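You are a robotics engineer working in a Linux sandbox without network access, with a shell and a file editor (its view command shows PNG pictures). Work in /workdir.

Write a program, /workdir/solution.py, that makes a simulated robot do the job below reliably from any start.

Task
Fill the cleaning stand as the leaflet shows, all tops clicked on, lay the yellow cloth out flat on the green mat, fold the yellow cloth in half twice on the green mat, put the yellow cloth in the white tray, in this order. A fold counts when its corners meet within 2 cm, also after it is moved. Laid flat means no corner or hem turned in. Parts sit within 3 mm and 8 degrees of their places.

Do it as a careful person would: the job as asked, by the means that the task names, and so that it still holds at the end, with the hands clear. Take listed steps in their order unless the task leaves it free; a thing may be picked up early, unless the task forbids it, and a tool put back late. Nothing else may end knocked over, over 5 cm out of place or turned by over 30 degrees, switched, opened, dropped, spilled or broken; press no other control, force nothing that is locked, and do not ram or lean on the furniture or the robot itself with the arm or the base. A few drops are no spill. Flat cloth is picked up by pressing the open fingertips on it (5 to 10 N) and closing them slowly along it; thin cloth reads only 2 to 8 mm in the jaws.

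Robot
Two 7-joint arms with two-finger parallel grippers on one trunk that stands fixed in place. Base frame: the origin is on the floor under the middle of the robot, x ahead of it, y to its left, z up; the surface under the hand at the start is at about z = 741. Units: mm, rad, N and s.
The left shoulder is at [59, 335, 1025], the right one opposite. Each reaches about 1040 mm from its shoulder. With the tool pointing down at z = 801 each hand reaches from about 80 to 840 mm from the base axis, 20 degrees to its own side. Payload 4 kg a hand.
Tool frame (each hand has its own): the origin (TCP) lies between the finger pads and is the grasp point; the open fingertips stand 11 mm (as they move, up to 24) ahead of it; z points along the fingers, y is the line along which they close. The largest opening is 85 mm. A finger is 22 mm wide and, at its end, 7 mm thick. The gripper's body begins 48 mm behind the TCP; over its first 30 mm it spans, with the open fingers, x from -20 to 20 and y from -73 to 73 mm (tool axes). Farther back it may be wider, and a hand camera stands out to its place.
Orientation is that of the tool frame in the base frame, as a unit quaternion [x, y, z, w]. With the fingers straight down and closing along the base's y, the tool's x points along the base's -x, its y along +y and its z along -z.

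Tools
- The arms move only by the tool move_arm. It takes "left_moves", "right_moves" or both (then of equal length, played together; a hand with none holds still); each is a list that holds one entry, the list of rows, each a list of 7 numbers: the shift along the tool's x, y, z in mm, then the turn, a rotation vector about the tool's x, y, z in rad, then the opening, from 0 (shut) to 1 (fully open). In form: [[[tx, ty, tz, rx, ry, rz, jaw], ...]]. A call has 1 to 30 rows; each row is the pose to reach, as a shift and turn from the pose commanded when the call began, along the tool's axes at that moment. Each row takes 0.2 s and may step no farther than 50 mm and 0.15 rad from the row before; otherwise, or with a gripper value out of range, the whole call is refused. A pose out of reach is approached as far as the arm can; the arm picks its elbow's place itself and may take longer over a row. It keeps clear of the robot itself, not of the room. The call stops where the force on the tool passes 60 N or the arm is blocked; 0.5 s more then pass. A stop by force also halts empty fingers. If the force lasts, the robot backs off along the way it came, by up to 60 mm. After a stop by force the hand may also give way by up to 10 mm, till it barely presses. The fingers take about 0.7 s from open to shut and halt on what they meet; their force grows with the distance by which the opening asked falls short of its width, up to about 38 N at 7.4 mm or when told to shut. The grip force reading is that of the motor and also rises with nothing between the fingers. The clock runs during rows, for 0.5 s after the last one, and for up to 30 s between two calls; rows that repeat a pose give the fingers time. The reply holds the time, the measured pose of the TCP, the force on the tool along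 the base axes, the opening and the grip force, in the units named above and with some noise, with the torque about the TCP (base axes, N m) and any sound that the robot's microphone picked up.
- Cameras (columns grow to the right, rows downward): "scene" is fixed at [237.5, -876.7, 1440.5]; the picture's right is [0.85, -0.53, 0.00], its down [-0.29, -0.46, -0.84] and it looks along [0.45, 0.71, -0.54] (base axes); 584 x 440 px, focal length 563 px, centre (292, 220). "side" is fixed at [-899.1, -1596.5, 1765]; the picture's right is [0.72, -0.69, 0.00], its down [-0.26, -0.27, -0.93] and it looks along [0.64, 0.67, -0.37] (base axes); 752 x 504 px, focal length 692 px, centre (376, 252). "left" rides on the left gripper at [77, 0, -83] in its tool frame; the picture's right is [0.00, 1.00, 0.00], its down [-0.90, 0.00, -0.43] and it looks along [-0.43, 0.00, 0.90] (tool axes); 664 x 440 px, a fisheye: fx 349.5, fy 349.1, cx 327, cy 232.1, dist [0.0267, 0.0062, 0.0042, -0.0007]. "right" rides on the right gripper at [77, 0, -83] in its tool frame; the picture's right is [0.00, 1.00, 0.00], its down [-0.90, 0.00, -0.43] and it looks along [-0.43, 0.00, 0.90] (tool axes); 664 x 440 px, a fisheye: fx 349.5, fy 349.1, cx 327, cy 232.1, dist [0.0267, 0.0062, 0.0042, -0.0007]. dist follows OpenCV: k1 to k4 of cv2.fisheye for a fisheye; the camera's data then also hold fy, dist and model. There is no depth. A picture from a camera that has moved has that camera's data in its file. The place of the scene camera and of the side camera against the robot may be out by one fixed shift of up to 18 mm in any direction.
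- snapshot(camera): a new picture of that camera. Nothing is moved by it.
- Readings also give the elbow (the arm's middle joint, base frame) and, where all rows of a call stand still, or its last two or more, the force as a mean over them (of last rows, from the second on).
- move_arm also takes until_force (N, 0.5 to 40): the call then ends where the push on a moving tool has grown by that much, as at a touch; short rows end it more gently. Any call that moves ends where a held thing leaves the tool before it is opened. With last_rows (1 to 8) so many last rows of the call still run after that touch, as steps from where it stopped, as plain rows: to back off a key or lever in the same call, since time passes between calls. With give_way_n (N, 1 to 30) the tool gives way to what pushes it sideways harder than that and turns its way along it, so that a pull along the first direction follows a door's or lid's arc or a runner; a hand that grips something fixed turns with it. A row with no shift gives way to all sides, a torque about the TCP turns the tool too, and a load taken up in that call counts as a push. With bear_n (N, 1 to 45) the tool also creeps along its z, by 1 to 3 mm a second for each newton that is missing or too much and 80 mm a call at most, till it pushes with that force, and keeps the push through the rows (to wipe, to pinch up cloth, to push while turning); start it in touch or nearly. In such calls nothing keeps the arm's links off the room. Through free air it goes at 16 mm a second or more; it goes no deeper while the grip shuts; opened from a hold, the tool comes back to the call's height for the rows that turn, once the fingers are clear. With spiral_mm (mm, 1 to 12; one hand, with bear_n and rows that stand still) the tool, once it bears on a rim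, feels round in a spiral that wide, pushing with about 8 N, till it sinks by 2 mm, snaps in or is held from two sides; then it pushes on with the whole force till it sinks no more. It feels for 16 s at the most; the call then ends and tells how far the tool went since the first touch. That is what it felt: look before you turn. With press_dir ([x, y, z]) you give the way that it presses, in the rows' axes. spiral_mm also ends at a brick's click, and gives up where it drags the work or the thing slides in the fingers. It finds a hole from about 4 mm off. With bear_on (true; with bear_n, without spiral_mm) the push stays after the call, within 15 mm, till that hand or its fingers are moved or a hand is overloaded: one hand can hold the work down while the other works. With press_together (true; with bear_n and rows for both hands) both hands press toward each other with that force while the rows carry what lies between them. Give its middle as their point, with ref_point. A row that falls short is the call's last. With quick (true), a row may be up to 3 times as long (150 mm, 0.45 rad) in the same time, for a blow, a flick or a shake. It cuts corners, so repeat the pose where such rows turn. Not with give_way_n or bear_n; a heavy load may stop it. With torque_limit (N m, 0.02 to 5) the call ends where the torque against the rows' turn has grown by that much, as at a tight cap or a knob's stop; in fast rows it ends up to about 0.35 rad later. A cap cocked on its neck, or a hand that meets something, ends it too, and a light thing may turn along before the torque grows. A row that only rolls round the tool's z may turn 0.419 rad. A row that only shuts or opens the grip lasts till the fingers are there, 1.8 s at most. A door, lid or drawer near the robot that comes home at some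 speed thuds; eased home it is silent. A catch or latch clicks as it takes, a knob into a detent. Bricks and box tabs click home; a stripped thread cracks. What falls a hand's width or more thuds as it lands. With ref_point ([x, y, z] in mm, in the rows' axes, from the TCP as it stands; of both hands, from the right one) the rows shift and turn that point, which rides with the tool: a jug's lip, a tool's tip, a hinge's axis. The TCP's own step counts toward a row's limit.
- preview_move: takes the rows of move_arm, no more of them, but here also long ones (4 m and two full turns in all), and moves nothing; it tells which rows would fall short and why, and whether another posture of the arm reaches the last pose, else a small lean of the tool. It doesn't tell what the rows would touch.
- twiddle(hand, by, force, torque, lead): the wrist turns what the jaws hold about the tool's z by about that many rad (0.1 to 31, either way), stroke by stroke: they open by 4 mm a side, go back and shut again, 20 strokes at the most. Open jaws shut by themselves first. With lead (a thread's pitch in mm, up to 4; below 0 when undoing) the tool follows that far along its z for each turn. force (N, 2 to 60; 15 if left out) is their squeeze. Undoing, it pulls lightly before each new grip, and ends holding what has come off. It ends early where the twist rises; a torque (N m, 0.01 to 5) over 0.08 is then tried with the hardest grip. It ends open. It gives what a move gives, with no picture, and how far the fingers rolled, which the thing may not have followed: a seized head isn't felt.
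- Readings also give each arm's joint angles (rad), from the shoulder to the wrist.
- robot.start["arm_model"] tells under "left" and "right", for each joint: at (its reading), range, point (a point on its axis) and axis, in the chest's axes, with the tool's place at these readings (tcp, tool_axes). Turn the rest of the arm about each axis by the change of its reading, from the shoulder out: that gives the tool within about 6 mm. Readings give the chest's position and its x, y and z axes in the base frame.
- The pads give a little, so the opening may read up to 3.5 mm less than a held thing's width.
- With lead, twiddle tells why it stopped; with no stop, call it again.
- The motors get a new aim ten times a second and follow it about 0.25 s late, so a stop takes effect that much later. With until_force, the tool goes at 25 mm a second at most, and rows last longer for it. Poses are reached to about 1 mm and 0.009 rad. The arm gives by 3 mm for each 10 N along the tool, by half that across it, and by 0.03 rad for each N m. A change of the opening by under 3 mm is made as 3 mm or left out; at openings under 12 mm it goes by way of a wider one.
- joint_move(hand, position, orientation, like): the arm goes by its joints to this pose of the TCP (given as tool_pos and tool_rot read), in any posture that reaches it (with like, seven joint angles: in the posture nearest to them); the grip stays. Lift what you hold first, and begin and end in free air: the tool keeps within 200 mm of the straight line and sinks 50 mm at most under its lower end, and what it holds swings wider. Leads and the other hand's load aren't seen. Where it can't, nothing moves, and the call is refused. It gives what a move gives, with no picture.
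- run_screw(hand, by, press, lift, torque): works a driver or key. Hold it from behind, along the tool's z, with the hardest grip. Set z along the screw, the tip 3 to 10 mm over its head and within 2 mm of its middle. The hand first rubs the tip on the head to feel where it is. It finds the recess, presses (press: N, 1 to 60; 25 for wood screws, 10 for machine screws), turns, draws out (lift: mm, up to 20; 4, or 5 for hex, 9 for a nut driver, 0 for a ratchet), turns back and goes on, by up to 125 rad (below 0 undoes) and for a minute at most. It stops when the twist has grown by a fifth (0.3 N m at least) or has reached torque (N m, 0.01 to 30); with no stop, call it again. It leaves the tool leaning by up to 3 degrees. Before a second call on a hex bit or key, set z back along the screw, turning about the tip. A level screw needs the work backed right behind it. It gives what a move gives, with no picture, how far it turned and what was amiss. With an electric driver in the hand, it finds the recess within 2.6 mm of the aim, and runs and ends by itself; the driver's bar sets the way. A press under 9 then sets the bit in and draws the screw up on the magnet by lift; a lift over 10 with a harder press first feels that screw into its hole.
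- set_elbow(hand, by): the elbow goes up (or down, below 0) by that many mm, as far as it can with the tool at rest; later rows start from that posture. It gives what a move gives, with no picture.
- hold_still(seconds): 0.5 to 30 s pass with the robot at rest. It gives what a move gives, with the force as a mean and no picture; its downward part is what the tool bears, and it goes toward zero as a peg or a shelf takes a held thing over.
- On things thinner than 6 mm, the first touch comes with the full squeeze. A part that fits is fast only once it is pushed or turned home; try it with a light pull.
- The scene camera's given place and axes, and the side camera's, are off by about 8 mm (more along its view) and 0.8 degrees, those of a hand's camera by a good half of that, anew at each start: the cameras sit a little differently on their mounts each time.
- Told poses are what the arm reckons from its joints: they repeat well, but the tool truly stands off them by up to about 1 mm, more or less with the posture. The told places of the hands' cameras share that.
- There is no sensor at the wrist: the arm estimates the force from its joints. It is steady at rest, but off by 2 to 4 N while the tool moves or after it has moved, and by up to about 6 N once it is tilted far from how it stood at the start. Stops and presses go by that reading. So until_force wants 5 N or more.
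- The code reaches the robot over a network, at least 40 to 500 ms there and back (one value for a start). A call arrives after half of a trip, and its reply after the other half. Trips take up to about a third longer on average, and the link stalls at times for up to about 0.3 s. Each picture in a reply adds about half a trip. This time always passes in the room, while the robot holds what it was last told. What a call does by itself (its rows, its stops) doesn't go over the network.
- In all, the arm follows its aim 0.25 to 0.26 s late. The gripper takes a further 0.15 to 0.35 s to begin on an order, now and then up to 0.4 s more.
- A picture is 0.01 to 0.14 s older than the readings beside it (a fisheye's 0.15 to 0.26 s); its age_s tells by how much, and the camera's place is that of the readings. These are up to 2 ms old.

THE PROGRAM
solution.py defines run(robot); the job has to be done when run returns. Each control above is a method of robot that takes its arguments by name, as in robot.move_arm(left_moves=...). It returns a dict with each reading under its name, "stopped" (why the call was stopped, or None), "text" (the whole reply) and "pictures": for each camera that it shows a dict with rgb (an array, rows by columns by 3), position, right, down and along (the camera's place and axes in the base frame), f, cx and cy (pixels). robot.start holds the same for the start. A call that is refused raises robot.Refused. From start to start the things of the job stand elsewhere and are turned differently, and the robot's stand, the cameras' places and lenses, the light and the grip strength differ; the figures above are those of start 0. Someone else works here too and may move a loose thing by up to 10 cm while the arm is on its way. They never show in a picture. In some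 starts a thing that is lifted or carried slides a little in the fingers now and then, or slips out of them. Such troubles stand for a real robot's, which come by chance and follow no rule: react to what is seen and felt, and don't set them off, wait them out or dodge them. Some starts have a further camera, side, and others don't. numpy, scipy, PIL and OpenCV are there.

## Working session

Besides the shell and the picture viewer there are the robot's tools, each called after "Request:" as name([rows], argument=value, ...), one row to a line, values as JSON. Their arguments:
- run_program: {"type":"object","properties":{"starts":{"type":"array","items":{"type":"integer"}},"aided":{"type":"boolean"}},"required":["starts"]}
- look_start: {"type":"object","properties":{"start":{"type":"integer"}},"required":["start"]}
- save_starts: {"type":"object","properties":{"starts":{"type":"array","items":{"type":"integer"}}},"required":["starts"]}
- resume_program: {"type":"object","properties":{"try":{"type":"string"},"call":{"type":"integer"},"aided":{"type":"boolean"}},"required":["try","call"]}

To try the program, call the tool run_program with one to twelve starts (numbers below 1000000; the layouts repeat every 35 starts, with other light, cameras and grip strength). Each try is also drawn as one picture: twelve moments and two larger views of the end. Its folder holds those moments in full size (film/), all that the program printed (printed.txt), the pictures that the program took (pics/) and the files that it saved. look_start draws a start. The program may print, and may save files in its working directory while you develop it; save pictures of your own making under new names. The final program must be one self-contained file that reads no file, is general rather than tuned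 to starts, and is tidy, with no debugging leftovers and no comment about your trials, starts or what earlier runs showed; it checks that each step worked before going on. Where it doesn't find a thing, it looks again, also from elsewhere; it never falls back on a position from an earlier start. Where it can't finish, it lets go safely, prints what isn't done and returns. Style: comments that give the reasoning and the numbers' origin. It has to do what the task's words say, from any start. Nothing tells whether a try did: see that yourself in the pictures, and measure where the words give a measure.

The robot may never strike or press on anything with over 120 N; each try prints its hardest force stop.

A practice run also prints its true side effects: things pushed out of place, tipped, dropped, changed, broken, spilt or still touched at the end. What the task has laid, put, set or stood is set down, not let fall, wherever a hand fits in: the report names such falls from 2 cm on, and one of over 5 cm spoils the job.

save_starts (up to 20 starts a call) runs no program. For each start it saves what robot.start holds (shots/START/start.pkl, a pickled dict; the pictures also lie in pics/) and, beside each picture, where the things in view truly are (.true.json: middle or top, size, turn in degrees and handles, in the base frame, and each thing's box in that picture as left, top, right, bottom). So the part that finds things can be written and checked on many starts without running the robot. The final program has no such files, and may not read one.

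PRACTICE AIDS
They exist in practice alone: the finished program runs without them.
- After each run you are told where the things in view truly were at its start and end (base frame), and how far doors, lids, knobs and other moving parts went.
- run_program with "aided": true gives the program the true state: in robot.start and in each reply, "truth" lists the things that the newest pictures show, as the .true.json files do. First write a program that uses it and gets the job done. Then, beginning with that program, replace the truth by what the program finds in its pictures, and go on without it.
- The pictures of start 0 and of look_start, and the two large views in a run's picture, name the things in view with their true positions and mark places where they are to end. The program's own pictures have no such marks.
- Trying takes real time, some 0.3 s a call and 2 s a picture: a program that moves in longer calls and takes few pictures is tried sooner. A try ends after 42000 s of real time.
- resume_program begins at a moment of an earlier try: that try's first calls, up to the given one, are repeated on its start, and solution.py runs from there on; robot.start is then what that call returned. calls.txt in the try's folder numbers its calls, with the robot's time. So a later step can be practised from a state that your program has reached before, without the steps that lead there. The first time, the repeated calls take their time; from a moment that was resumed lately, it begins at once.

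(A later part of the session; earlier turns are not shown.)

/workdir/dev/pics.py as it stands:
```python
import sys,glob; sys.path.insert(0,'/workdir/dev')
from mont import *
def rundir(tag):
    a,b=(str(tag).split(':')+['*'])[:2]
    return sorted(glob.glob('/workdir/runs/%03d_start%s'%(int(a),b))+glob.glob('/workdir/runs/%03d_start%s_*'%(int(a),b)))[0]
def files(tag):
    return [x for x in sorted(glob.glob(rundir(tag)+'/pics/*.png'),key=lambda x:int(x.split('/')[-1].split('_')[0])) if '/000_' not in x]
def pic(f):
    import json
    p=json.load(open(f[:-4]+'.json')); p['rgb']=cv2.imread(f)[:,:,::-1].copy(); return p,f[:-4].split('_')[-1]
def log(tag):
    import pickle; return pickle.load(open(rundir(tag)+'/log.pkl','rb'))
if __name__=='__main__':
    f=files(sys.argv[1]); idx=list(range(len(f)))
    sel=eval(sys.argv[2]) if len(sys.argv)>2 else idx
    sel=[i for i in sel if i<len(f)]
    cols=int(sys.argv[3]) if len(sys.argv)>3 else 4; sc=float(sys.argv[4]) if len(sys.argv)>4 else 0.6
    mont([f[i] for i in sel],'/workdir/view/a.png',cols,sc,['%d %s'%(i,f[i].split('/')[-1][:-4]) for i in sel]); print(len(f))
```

```bash
cd /workdir; cat dev/logwrap.py; cat dev/e8.py; cat dev/e11.py; cat dev/_p.py; cat dev/res.sh; cat dev/build.sh
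```

```text
# ---- dev logging wrapper
import pickle as _pk, time as _tm, traceback as _tb
class _Log:
    def __init__(s,robot):
        s._r=robot; s.start=robot.start; s.Refused=robot.Refused; s.log=[('start',{},s._strip(robot.start))]; s.truth={}; s._tr(robot.start)
    def _tr(s,r):
        t=r.get('truth')
        if t:
            for x in (t['things'] if isinstance(t,dict) else t): s.truth[x['name']]=x
    def _strip(s,r):
        r=dict(r); r['pictures']={c:{k:v for k,v in p.items() if k!='rgb'} for c,p in (r.get('pictures') or {}).items()}; return r
    def __getattr__(s,n):
        f=getattr(s._r,n)
        def call(**kw):
            t=_tm.time()
            try: r=f(**kw)
            except s.Refused as e:
                s.log.append((n,kw,{'refused':str(e)})); raise
            q=s._strip(r); q['real']=_tm.time()-t; s.log.append((n,kw,q)); s._tr(r); return r
        return call
_print=print
_L=[None]
def print(*a):
    with open('debug.txt','a') as f: _print('[%d|p%d]'%(len(_L[0].log)-1,sum(x[0]=='snapshot' for x in _L[0].log)) if _L[0] else '',*a,file=f)
    _last[:]=a
_last=[]
np.set_printoptions(precision=2,suppress=True,linewidth=200)
def run(robot):
    L=_Log(robot); _L[0]=L; t=_tm.time()
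    try: main(L)
    except Exception: print(_tb.format_exc()); _print(_tb.format_exc()[-120:]); _last[:]=[]
    finally:
        _pk.dump(L.log,open('log.pkl','wb')); _print('real %.0f s;'%(_tm.time()-t),' '.join(map(str,_last))[:200])
_N=dict(zip([SPRAY,BULB,GLUE,TUBE,BRUSH,SPRAY_CAP,NOZZLE,DROPPER_CAP,SWAB_CAP],['screen spray bottle','dust blower bulb','glue remover bottle','swab tube','lens brush','spray cap','blower nozzle','dropper cap','swab cap']))
def TRUE(shape):
    t=_L[0].truth.get(_N[shape]); return t and (t['centre'],t['tilt'])
def ERR(p):
    t=_L[0].truth.get(_N[p.shape] if isinstance(p,Part) else 'cleaning stand')
    if not t: return ''
    if isinstance(p,Part): return 'ERR %s tilt %.0f/%d'%(np.round(p.middle-t['centre'],1),np.degrees(np.arccos(np.clip(p.axis[2],-1,1))),t['tilt'])
    return 'ERR %s yaw %.1f'%(np.round(p.top-UP*15-t['centre'],1),np.degrees(wrap(p.yaw-np.radians(t['yaw']))))
def SAVE(mat,mo):
    _pk.dump((np.r_[mat.centre,mat.yaw,2*mat.half],mo),open('cal.pkl','wb')); print('true mat',_L[0].truth.get('green mat'))
def BAD(p):
    t=_L[0].truth.get(_N[p.shape])
    if not t: return False
    ax=UP if t['tilt']<45 else heading(np.radians(t['yaw'])) if t['tilt']<135 else -UP
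    return norm(p.middle-t['centre'])>4.5 or p.axis@ax<0.9
def CLOTH_(mat,label='',snap=True):
    if snap: _L[0].snapshot(camera='scene')
    t=_L[0].truth.get('yellow cloth')
    if not t: return None
    c=mat.to_local(np.array(t['own_corners'])); print('CLOTH',label,np.round(c).astype(int).tolist(),t.get('lies_open'),'t',[x[2]['time_s'] for x in _L[0].log if 'time_s' in x[2]][-1]); return c

def main(robot):
    rig=Rig(robot); mat=find_mat(rig); F=Folder(rig,mat)
    for k in range(12):
        try:
            print('=====',k,F.folds,rig.state['time_s'])
            if F.step(): print('DONE',k); return
        except Trouble as t:
            print('TROUBLE',t); F.hands.let_go()
def main(robot):
    rig,mat=setup(robot); F=Folder(rig,mat); F.place=np.array([-20,-10,0.]); F.folds=FOLDS
    if RELAY: F.find_tray(); F.spread(F.look())
    for k in range(STEPS):
        print('=====',k,F.folds,rig.state['time_s'])
        if F.step(): print('DONE',k); return
FOLDS=0;RELAY=1;STEPS=4
#!/bin/bash
# res.sh RUN:START exp.py : build with that run's calibration embedded
cd /workdir; python3 - "$1" > dev/_res.py <<'P'
import sys,pickle; sys.path.insert(0,'dev')
from pics import *
t=sys.argv[1]; s=log(t)[0][2]; m,mo=pickle.load(open(rundir(t)+'/cal.pkl','rb'))
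print('''
def setup(robot):
    robot.start=dict(robot.start); robot.start['arm_model']=%r; robot.log[0][2]['arm_model']=robot.start['arm_model']
    rig=Rig(robot); mat=Mat(*%r); rig.mounts={h:np.array(v) for h,v in %r.items()}
    rig.wall_y = min(mat.to_base([x, WALL, 0])[1] for x in (-450, -150)); SAVE(mat,rig.mounts)
    for h in HANDS: rig.jaws[h]=0 if rig.opening(h)<12 else rig.opening(h)
    return rig,mat
'''%(s['arm_model'],m.tolist(),{h:v.tolist() for h,v in mo.items()}))
P
dev/build.sh dev/_res.py "${@:2}"
#!/bin/bash
# usage: build.sh [experiment.py]  (no arg: final)
cd /workdir
if [ -z "$1" ]; then cat dev/src/*.py | grep -v '#DEV' > solution.py
else cat dev/src/*.py | sed 's/^def run(robot)/def final_run(robot)/' > solution.py; cat dev/logwrap.py "$@" >> solution.py; fi
cat dev/src/*.py > dev/sol.py
python3 -m py_compile solution.py
```

```bash
cd /workdir && cat dev/cs.py; python3 dev/cs.py 48 | cut -c1-900; cat dev/top.py; cat dev/mp.py; nproc; free -g
```

```text
import sys,glob,re
# cs.py RUN : one-line story of the cloth stage
for d in sorted(glob.glob('/workdir/runs/%03d_start*'%int(sys.argv[1])),key=lambda d:int(d.split('start')[1])):
    o=[]
    for l in open(d+'/debug.txt'):
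        m=re.match(r'\[(\d+)\|p(\d+)\] (.*)',l)
        if not m:
            if 'Error' in l or 'Trouble:' in l: o.append('EXC '+l.strip()[-60:])
            continue
        p,t=int(m[2])-1,m[3].replace('np.float64',''); w=t.split()
        if w[0]=='=====': o.append('|')
        elif w[0]=='patch': o.append('%s#%d'%(w[2][1:] if w[2][0]=='0' else w[2],p))
        elif w[0]=='shut': o.append(w[1][0]+w[-1])
        elif w[0]=='pinched': o.append('P'+'/'.join(re.findall(r"', ([\d.]+),",t)))
        elif w[0]=='edge': o.append('E'+w[2])
        elif w[0]=='faces': o.append('F'+'/'.join(re.findall(r"\(([\d.]+), array",t)))
        elif w[0]=='overhangs': o.append('oh'+'/'.join('%.0f'%float(x) for x in re.findall(r"-?[\d.]+",t)))
        elif w[0]=='rectangle?': o.append('R('+','.join('%.0f'%float(x) if abs(float(x))>1.01 else x[:4] for x in re.findall(r"-?[\d.]+",t))+')')
        elif w[0]=='in': o.append('in%.0f'%float(w[2]))
        elif w[0]=='DEPTH': o.append('d'+w[1])
        elif w[0]=='overhang': o.append('oh%.0f'%float(w[1]))
        elif w[0] in('FLAT','DONE'): o.append(w[0])
        elif w[0]=='TROUBLE': o.append('!('+t[8:][-38:]+')')
    print(d.split('start')[1]+':',' '.join(o))
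1: | .26#16 r2.3 l2.0 .49#29 P2.3 | .71#33 P2.3/3.3 .74#39 | 1.00#42 FLAT P4.0/2.0 | .49#48 oh24/27 R(12,0.03,0.97,0) F2.3/2.0 | .33#55 R(52,56,0.70,183) P5.6 l2.0 .36#68 P2.3 | .61#72 P3.3/5.0 | .76#78 P2.3/2.3 | .72#84 P3.3/3.3 | .77#90 P2.3/2.6 | .74#96 r0.0 r0.0 r0.0 P2.3 l2.0 .34#113 P2.3 | .77#117 P2.6/2.3 | .80#123 P3.6/3.3
2: | .28#16 r3.2 l2.0 .48#27 P2.3 | .59#31 P3.2 l2.0 .25#41 | .28#42 r2.0 l2.9 .39#52 P3.5 .38#55 P3.2 .40#58 P3.5 | .31#62 P3.5 l2.3 .24#72 | .25#73 r2.0 l2.9 .47#85 P2.3 | .44#89 P3.2 l2.0 .48#102 P2.3 | .45#106 r2.0 l2.0 .45#118 P2.3 | .72#122 P2.3/2.3 | .85#128 P11.3/2.9 | .85#134 P4.1/2.3 | .85#140 P9.9/5.2 | .85#146 P2.9 l2.3 .35#159 P2.9
3: | .25#16 r2.4 l1.5 .47#29 P3.6 .45#32 P2.4 | .42#36 P3.6 l2.0 .46#47 P3.2 .46#50 P2.8 | .69#54 P9.2/2.4 .73#60 | 1.00#63 FLAT P2.4/2.4 | .50#69 oh28/23 R(17,2,0.96,0) r0.0 r0.0 r0.0 P3.6 l2.4 .36#86 P8.8 .36#89 P3.6 .35#92 P9.2 | .43#96 P2.4 l2.8 .27#106 | .28#107 r2.0 l2.0 .57#117 P2.4 | .78#121 P7.6/2.4 .72#127 | 1.00#130 FLAT P2.4/2.4 | .49#136 oh26/25 R(12,2,0.97,0) F2.4/2.4 | .26#143 R(2,6,0.97,185) E3.6 | .25#151 R(5,2,0.96,139) in-2 DONE
8: | .31#16 r0.0 r4.1 !(the cloth does not hang from the hand) | .22#22 !(the cloth is no longer where it was) | .18#24 r7.7 l1.7 !(a hand stays 53 mm short of its aim) | .33#37 P2.4 l2.4 .31#50 P2.4 | .33#54 r1.9 l1.9 .36#67 P2.4 | .34#71 P2.9 l2.9 .36#83 P2.9 | .35#87 r1.7 l1.9 .44#98 P3.6 .43#101 P3.1 .44#104 P2.9 | .25#108 P3.1 l1.9 .28#118 | .34#119 r0.0 r0.0 r1.7 l1.9 .45#135 P1.9 | .37#139 P4.3 l3.6 !(a hand stays 24 mm short of its aim) | .34#152 r2.9 l1.9 .25#165 | .28#166 P4.1 l1.9 .31#179 P3.6 .30#182 P8.9 .31#185 P2.4
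12: | .31#16 r0.0 r3.2 !(the cloth does not hang from the hand) | .21#26 !(the cloth is no longer where it was) | .20#28 r7.6 l2.0 .33#38 P2.4 | .73#42 P5.2/2.4 | .75#48 P2.4/2.8 | .75#54 P2.8/2.4 | .76#60 P2.8/2.8 | .77#66 P2.4 l2.0 .44#79 P2.4 | .53#83 !(the cloth is out of reach) | .53#84 !(the cloth is out of reach) | .53#85 !(the cloth is out of reach) | .53#86 !(the cloth is out of reach)
17: | .29#16 r2.1 l2.1 .44#26 P2.3 | .88#30 P2.3/2.3 .73#36 | .99#39 FLAT P2.3/2.3 | .49#45 oh26/26 R(10,0.5,0.98,0) !(w's line, as far along as the tool got) | .49#46 oh26/26 R(8,0.5,0.98,0) !(w's line, as far along as the tool got) | .49#47 oh27/26 R(8,1,0.98,0) !(w's line, as far along as the tool got) | .49#48 oh26/26 R(9,1,0.97,0) F2.9/2.1 | .26#55 R(0.94,7,0.97,0) E2.1 | .25#63 .25#64 .25#65 .25#66 .25#67 .25#68 .25#69 .25#70 !(the yellow cloth is not in view) | .25#73 .25#74 .25#75 .25#76 .25#77 .25#78 .25#79 .25#80 !(the yellow cloth is not in view) | .25#83 .25#84 .25#85 .25#86 .25#87 .25#88 .25#89 .25#90 !(the yellow cloth is not in view) | .25#93 .25#94 .25#95 .25#96 .25#97 .25#98 .25#99 .25#100 !(the yellow cloth is not in view)
18: | .31#16 r0.0 r2.9 l0.0 l2.3 .30#37 P3.6 .32#40 P4.4 .31#43 P2.3 | .44#47 P2.3 l2.9 .20#60 | .29#61 r9.2 l2.0 .40#71 P2.3 !(a hand stays 296 mm short of its aim) | .29#75 .28#76 P2.3 l2.0 .32#86 P3.6 .30#89 P4.4 .30#92 | .30#93 r2.3 l2.9 .31#103 P3.2 .31#106 P4.0 .30#109 | .29#110 P4.4 l3.2 .42#120 P4.4 .40#123 P4.4 .41#126 P2.9 | .27#130 r0.0 r2.0 l2.3 .41#142 P3.2 .45#145 P4.8 .45#148 P2.9 | .29#152 P2.9 l2.3 .38#163 P4.0 .39#166 P3.6 .38#169 P2.9 | .28#173 r1.6 l1.6 .47#186 P3.6 .46#189 P6.0 .47#192 P6.4 | .32#196 P4.0 l2.9 .24#206 | .25#207 r3.2 l2.3 .42#219 P2.9 | .35#223 P4.8 l2.3 .30#236 P7.5 .31#239 P2.9
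21: | .23#16 r2.8 l2.0 .26#28 | .28#29 P2.4 l2.0 .43#41 P4.8 .44#44 P2.8 | .40#48 r1.6 l2.0 .47#61 P3.2 .45#64 P3.2 .45#67 P2.8 | .71#71 P2.4/2.4 .68#77 | 1.00#80 FLAT P2.4/2.4 | .49#86 oh27/28 R(9,2,0.97,0) F2.4/2.0 | .26#93 R(4,5,0.97,0) E4.0 | .26#101 R(8,4,0.96,0) in-8 DONE
24: | .29#16 r1.5 l1.9 .44#26 P1.9 | .86#30 P6.8/5.7 .70#36 | 1.00#39 FLAT P2.3/2.3 | .49#45 oh27/28 R(8,2,0.98,0) F2.3/2.3 | .26#52 R(6,6,0.97,0) E3.0 | .26#60 R(4,4,0.96,0) in5 !(the tray's rim is in the way) | .25#63 R(3,5,0.95,0) in2 DONE
25: | .27#16 r2.9 l2.0 .44#26 P2.3 | .86#30 P2.3/2.3 .75#36 | 1.01#39 FLAT P2.3/2.3 | .49#45 oh27/25 R(7,3,0.97,0) F2.3/2.3 | .24#52 R(-8,8,0.97,124) E3.5 | .10#60 .10#61 .10#62 .10#63 .09#64 .09#65 .09#66 .09#67 !(the yellow cloth is not in view) | .10#70 .10#71 .10#72 .10#73 .10#74 .10#75 .09#76 .09#77 !(the yellow cloth is not in view) | .10#80 .10#81 .09#82 .09#83 .09#84 .09#85 .09#86 .09#87 !(the yellow cloth is not in view) | .10#90 .10#91 .10#92 .09#93 .09#94 .09#95 .09#96 .09#97 !(the yellow cloth is not in view) | .10#100 .10#101 .10#102 .10#103 .10#104 .09#105 .09#106 .09#107 !(the yellow cloth is not in view) | .10#110 .10#111 .10#112 .10#113 .09#114 .09#115 .09#116 .09#117 !(the yellow cloth is not in view) | .10#120 .10#121 .10#122 .10#123 .09#124 .09#125 .09#126 .09#127 !(the yellow cloth is not in view)
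29: | .30#16 r0.0 r2.9 l2.0 .36#28 P3.2 .36#31 P2.3 | .72#35 P2.3/2.3 .75#41 | 1.00#44 FLAT P2.3/2.3 | .49#50 oh25/34 R(9,2,0.97,0) !(w's line, as far along as the tool got) | .49#51 oh25/34 R(9,2,0.96,0) !(commanded pose is now the measured one) | .49#52 oh25/34 R(8,2,0.97,0) F2.3/2.0 | .29#59 R(16,28,0.86,0) P3.2 l2.9 .25#72 | .26#73 r6.5 l2.9 .25#83 | .25#84 P4.9 l3.2 .19#97 | .24#98 r3.2 l3.2 .24#111 | .25#112 P3.2 l2.3 .33#125 P9.2 .32#128 P4.3 .31#131 P6.5 | .32#135 r2.3 l2.0 .51#147 P2.3
34: | .29#16 r2.0 l2.0 .47#28 P2.3 | .62#32 !(the cloth is out of reach) | .62#33 !(the cloth is out of reach) | .62#34 !(the cloth is out of reach) | .62#35 !(the cloth is out of reach) | .62#36 P0.0 !(the cloth is not in the fingers) | .60#39 P2.3/4.0 | .63#45 P2.3/4.0 | .69#51 P8.5/4.3 | .68#57 P3.2/5.2 | .55#63 r2.9 l2.9 .36#76 P2.3 | .78#80 P2.3/2.3
from t_cal import *
import re,ast
# top.py COLS SIZE RUN:START,i,j  -> rectified top views centred on the cloth, true corners (red), next touch points (blue)
cols,S=int(sys.argv[1]),int(sys.argv[2]); T=[]
for a in sys.argv[3:]:
    tag,*ix=a.split(','); R=load(tag); L=open(rundir(tag)+'/debug.txt').read().split('\n'); off=0 if 'mat [' not in ''.join(L[:3]).replace('true mat','') else 1
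    for i in ix:
        V=R.view(int(i))
        try: P=Patch(V,R.mat); c=P.box()[0]; ar=P.area/297**2
        except Trouble: c=np.zeros(3); ar=0
        u,v=np.meshgrid(np.linspace(210,-210,S),np.linspace(210,-210,S))
        g=c+np.dstack([v,u,0*u+1.5])
        im=np.ascontiguousarray(sample(V.rgb,V.project(R.mat.to_base(g)))[...,::-1]).astype(np.float32)
        im=np.clip(im+2.5*(im-cv2.GaussianBlur(im,(0,0),4))*(np.abs(im-cv2.GaussianBlur(im,(0,0),4)).max(axis=2,keepdims=True)<25),0,255).astype(np.uint8)
        px=lambda p:(int((210-(p[1]-c[1]))*S/420),int((210-(p[0]-c[0]))*S/420))
        k=[n for n,l in enumerate(L) if '|p%d] CLOTH  ['%(int(i)+off) in l]; txt=''
        if k:
            for n,p in enumerate(ast.literal_eval(re.search(r'\[\[.*\]\]',L[k[0]]).group())): cv2.circle(im,px(p),3,(0,0,255),-1); cv2.putText(im,str(n),px(p),0,0.4,(0,0,200),1)
            for l in L[k[0]+1:]:
                if ' patch ' in l: txt+=' ->'+l.split()[3]; break
                if m:=re.search(r'(?:felt \w+|shut right) \[(.*?)\]',l): cv2.circle(im,px([float(x) for x in m[1].split()]),3,(255,0,0),-1)
                if 'pinched' in l: txt+=' '+'/'.join(re.findall(r"(?:right|left)'?,? ([\d.]+)",l))
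        cv2.putText(im,'%s %s %.2f'%(tag,i,ar),(3,14),0,0.45,(0,0,255),1); cv2.putText(im,txt,(3,S-6),0,0.45,(0,0,255),1); T.append(im)
while len(T)%cols: T.append(0*T[0])
cv2.imwrite('/workdir/view/a.png',np.vstack([np.hstack(T[k:k+cols]) for k in range(0,len(T),cols)]))
import sys; sys.path.insert(0,'/workdir/dev')
from pics import *
# mp.py cols scale RUN:START,i,j,k ...
import os; os.system("rm -f /workdir/view/a.png")
F=[];N=[]
for a in sys.argv[3:]:
    t,*ix=a.split(','); f=files(t)
    for i in map(int,ix):
        if i<len(f): F.append(f[i]); N.append('%s %d'%(t,i%len(f)))
mont(F,'/workdir/view/a.png',int(sys.argv[1]),float(sys.argv[2]),N)
2
               total        used        free      shared  buff/cache   available
Mem:               3           0           3           0           0           3
Swap:              0           0           0
```

```bash
cd /workdir/dev && python3 top.py 6 260 48:1,16,29,33 48:2,16,27,31 48:3,16,29,36 48:17,16,26,30 48:24,16,26,30 48:25,16,26,30 48:29,16,28,35 48:34,16,28,32 48:18,16,37,47 48:21,16,28,41
```

```text
(no output)
```

View /workdir/view/a.png

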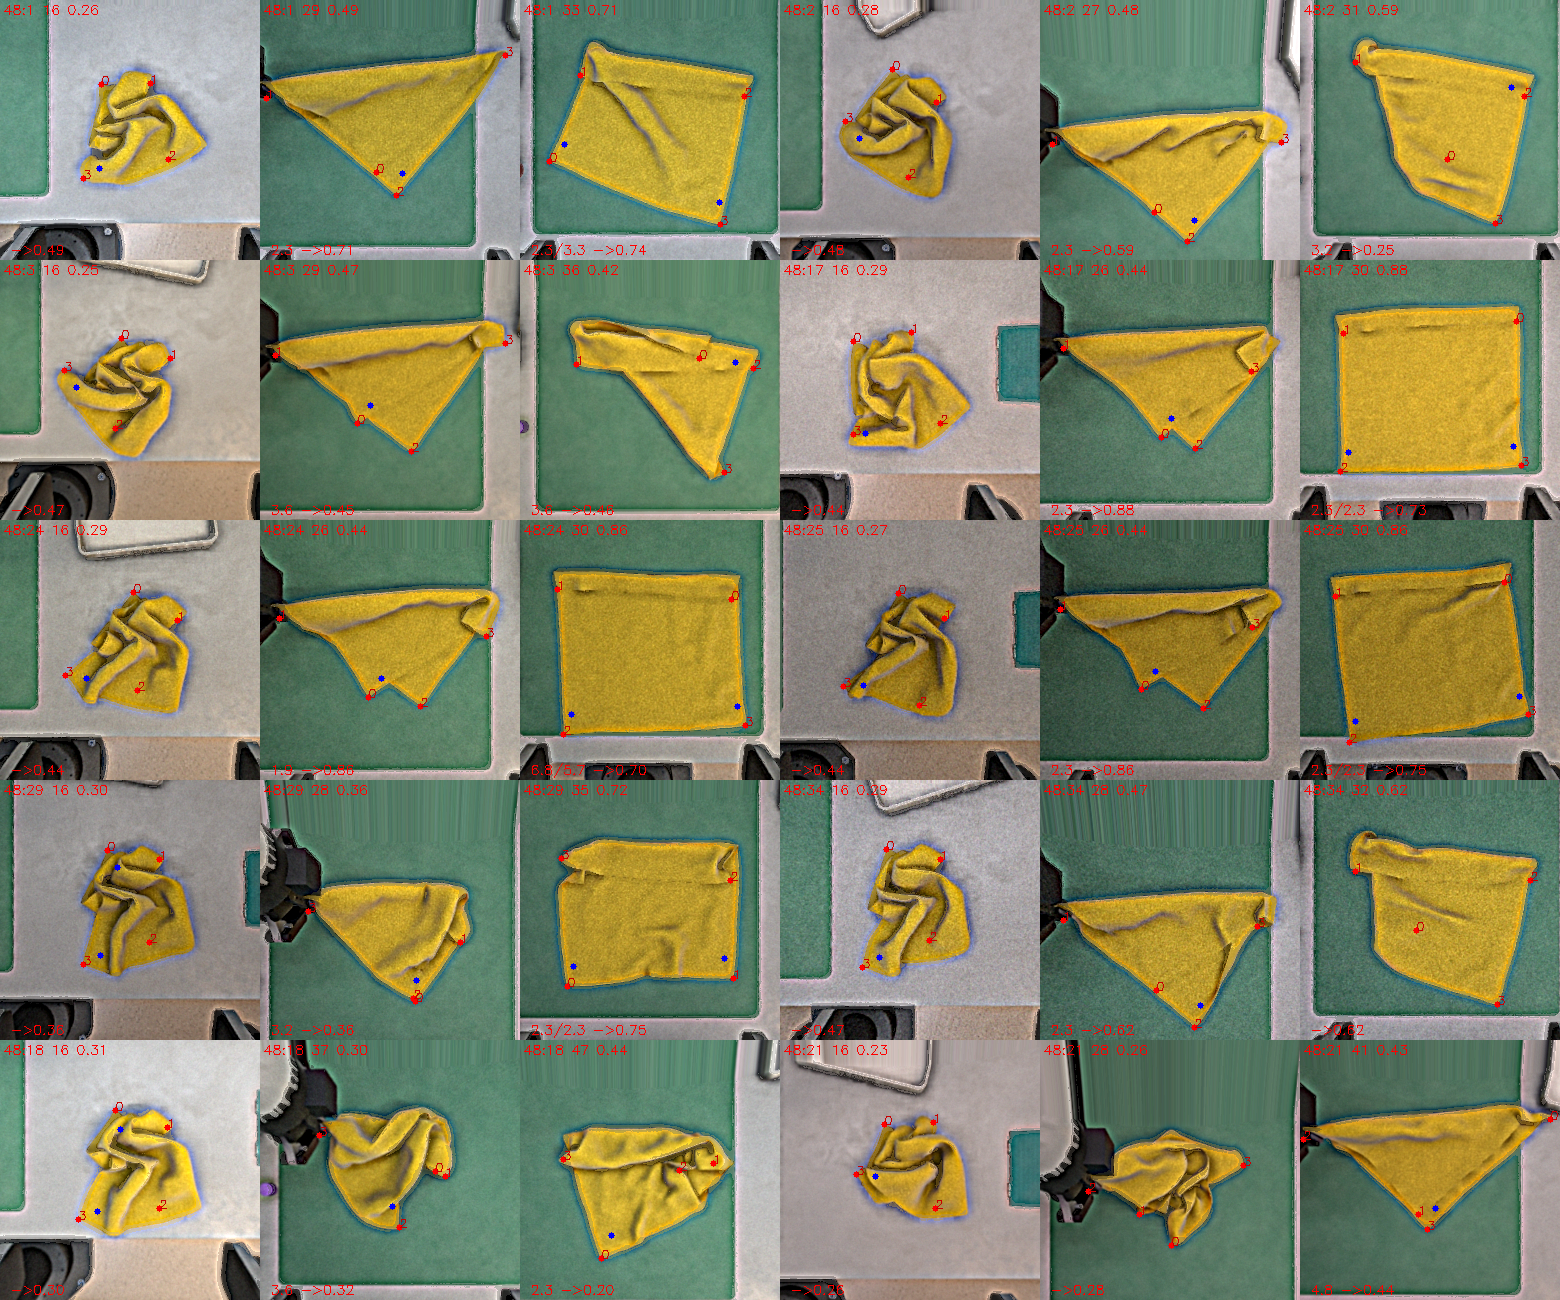

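```bash
cd /workdir/dev && for s in 21 18 8 29 2; do echo == $s; grep -h "lowest\|hanging" ../runs/048_start$s/debug.txt | cut -c1-170 | sed 's/np.float64//g' | awk '{$2="";print}' | sed 's/{.*}//' | paste - - | cut -c1-200; done
```

```text
== 21
[91|p26]   306.0 [-107.59 -146.66 342. ]	[91|p26]  hanging [[-173, -145, 354], [-133, -97, 348], [-115, -153, 313], [-203, -119, 478]] 0.11 t 211.1
[136|p39]   170.0 [ -95.15 -144.41 212. ]	[136|p39]  hanging [[-192, -112, 474], [-158, -137, 283], [-80, -125, 167], [-118, -77, 267]] 0.11 t 327.6
[210|p59]   88.0 [-121.33 -86.87 126. ]	[210|p59]  hanging [[-157, -124, 241], [-125, -94, 97], [-206, -161, 196], [-149, -125, 471]] 0.15 t 542.0
== 18
[96|p26]   328.0 [ -78.59 -245.18 342. ]	[96|p26]  hanging [[-64, -158, 379], [-84, -153, 408], [-100, -147, 331], [-28, -83, 313]] 0.15 t 244.0
[119|p35]   308.0 [-59.86 -88.38 318. ]	[119|p35]  hanging [[-63, -156, 371], [-95, -152, 408], [-89, -149, 316], [-49, -84, 290]] 0.15 t 316.7
[206|p58]   228.0 [ -36.53 -151.55 252. ]	[206|p58]  hanging [[-94, -161, 492], [-68, -143, 247], [-70, -150, 326], [-123, -103, 264]] 0.12 t 547.6
[246|p69]   198.0 [-42.81 -82.05 232. ]	[246|p69]  hanging [[-144, -125, 253], [-31, -93, 199], [-72, -72, 349], [-21, -104, 436]] 0.12 t 671.5
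[321|p84]   142.0 [-107.79 -159.18 168. ]	[321|p84]  hanging [[-120, -137, 141], [-39, -138, 236], [-77, -101, 487], [-45, -171, 235]] 0.1 t 866.3
[387|p101]   162.0 [-151.76 -183.94 180. ]	[387|p101]  hanging [[-68, -98, 481], [20, -171, 254], [-164, -191, 153], [-18, -204, 305]] 0.13 t 1061.5
[455|p118]   146.0 [ -24.23 -151.14 172. ]	[455|p118]  hanging [[-86, -103, 480], [-87, -132, 274], [-20, -142, 144], [-42, -127, 263]] 0.1 t 1257.4
[544|p140]   128.0 [ -32.97 -207.6 136. ]	[544|p140]  hanging [[-34, -201, 110], [-61, -123, 215], [-56, -116, 478], [-70, -106, 252]] 0.12 t 1494.3
[628|p161]   148.0 [ -61.48 -145.8 172. ]	[628|p161]  hanging [[-55, -143, 145], [-73, -132, 262], [-78, -104, 489], [-100, -188, 310]] 0.08 t 1725.7
[714|p184]   114.0 [ -72.15 -110.27 148. ]	[714|p184]  hanging [[-85, -154, 479], [-52, -171, 259], [-65, -109, 118], [-56, -144, 259]] 0.08 t 1950.4
[795|p204]   240.0 [ -93.6 -217.27 274. ]	[795|p204]  hanging [[-51, -74, 383], [-40, -188, 456], [-81, -221, 249], [-33, -169, 475]] 0.11 t 2154.3
[839|p217]   168.0 [ 10.97 -123.22 196. ]	[839|p217]  hanging [[15, -123, 170], [-15, -122, 316], [-87, -132, 459], [-43, -112, 270]] 0.08 t 2280.0
[900|p234]   216.0 [ -80.99 -167.82 242. ]	[900|p234]  hanging [[-130, -195, 287], [-86, -166, 212], [-55, -97, 309], [-68, -153, 488]] 0.13 t 2456.4
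== 8
[150|p35]   304.0 [ 11.13 -222.28 328. ]	[150|p35]  hanging [[21, -222, 299], [13, -295, 334], [-37, -195, 404], [-10, -179, 340]] 0.12 t 388.8
[211|p48]   220.0 [ -24. -317.66 250. ]	[211|p48]  hanging [[55, -233, 271], [-16, -197, 478], [-40, -267, 465], [8, -228, 233]] 0.12 t 537.8
[269|p65]   172.0 [ -35.27 -235.19 198. ]	[269|p65]  hanging [[-16, -278, 465], [-40, -235, 210], [-57, -238, 191], [-12, -243, 301]] 0.11 t 717.0
[327|p81]   152.0 [ 40.5 -269.77 174. ]	[327|p81]  hanging [[38, -265, 145], [-6, -147, 254], [-50, -226, 463], [11, -224, 255]] 0.13 t 870.0
[382|p96]   128.0 [ 46.28 -236.88 152. ]	[382|p96]  hanging [[-49, -216, 463], [-20, -257, 217], [56, -241, 123], [-6, -213, 261]] 0.11 t 1024.7
[464|p116]   180.0 [ -45.36 -267.55 202. ]	[464|p116]  hanging [[-11, -223, 477], [1, -235, 338], [-42, -269, 168], [35, -282, 363]] 0.1 t 1235.8
[526|p133]   198.0 [ 35.77 -228.93 224. ]	[526|p133]  hanging [[24, -245, 251], [-38, -264, 421], [-56, -266, 286], [41, -217, 194]] 0.17 t 1396.7
[587|p150]   276.0 [ -49.33 -204.47 310. ]	[587|p150]  hanging [[-29, -225, 468], [-78, -200, 298], [-38, -235, 505], [35, -288, 289]] 0.13 t 1571.2
[646|p163]   226.0 [ -21.17 -236.19 254. ]	[646|p163]  hanging [[26, -271, 331], [-37, -248, 472], [20, -236, 332], [-24, -250, 225]] 0.1 t 1735.9
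[694|p177]   244.0 [ 9.69 -251.42 276. ]	[694|p177]  hanging [[-60, -218, 309], [-2, -212, 454], [-44, -245, 344], [12, -244, 246]] 0.13 t 1865.5
== 29
[96|p26]   270.0 [ 14.51 -19.42 278. ]	[96|p26]  hanging [[-47, -130, 300], [-65, -104, 425], [-80, -82, 333], [18, -15, 250]] 0.15 t 232.4
[304|p70]   298.0 [-29.07 -95.75 326. ]	[304|p70]  hanging [[-30, -129, 355], [-27, -92, 309], [-34, -100, 298], [-74, -119, 326]] 0.13 t 790.3
[344|p81]   222.0 [ -49.96 -162.44 252. ]	[344|p81]  hanging [[-23, -82, 240], [-24, -84, 477], [-26, -66, 481], [-70, -150, 226]] 0.11 t 923.5
[391|p95]   276.0 [ 21.07 -132.54 306. ]	[391|p95]  hanging [[-80, -101, 466], [41, -85, 303], [74, -99, 333], [-75, -123, 465]] 0.09 t 1043.0
[437|p109]   218.0 [ -15.01 -147.05 248. ]	[437|p109]  hanging [[12, -186, 236], [11, -80, 388], [-33, -63, 373], [-6, -131, 218]] 0.12 t 1177.6
[485|p123]   236.0 [ -6.29 -81.69 260. ]	[485|p123]  hanging [[-34, -145, 271], [-37, -136, 487], [-21, -112, 492], [-77, -59, 261]] 0.13 t 1297.7
[568|p145]   204.0 [ 10.45 -114.32 232. ]	[568|p145]  hanging [[-17, -117, 343], [28, -105, 207], [59, -123, 266], [-11, -114, 462]] 0.12 t 1509.8
== 2
[89|p25]   186.0 [ -73.45 -189.73 212. ]	[89|p25]  hanging [[-148, -215, 274], [-80, -194, 182], [-147, -182, 273], [-140, -163, 458]] 0.14 t 204.3
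[144|p39]   170.0 [-144.77 -251.29 188. ]	[144|p39]  hanging [[-147, -254, 161], [-123, -211, 245], [-135, -169, 491], [-168, -155, 294]] 0.1 t 361.9
[185|p50]   158.0 [-195.96 -152.37 188. ]	[185|p50]  hanging [[-90, -178, 432], [-67, -123, 315], [-194, -150, 161], [-168, -176, 249]] 0.11 t 478.1
[268|p70]   174.0 [-165.22 -222.24 198. ]	[268|p70]  hanging [[-135, -156, 490], [-127, -196, 373], [-158, -219, 171], [-95, -156, 320]] 0.09 t 693.3
[312|p83]   170.0 [ -77.61 -153.73 206. ]	[312|p83]  hanging [[-80, -151, 171], [-128, -200, 302], [-156, -166, 463], [-153, -169, 267]] 0.11 t 814.8
[374|p100]   190.0 [-106.6 -137.79 222. ]	[374|p100]  hanging [[-85, -136, 264], [-108, -126, 191], [-112, -184, 311], [-129, -178, 514]] 0.14 t 980.0
[432|p116]   178.0 [-203.23 -137.05 208. ]	[432|p116]  hanging [[-165, -223, 285], [-138, -154, 451], [-145, -238, 254], [-196, -140, 181]] 0.15 t 1140.4
[592|p157]   156.0 [ -64.06 -203.62 180. ]	[592|p157]  hanging [[-46, -203, 160], [-148, -210, 258], [-155, -171, 496], [-189, -201, 265]] 0.14 t 1548.7
```

```bash
cd /workdir/dev && python3 mp.py 4 0.6 48:21,19,22 48:18,20,22,52,55,63,66 48:2,34,36,46,47 48:29,20,22,64,66
```

```text
(no output)
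```

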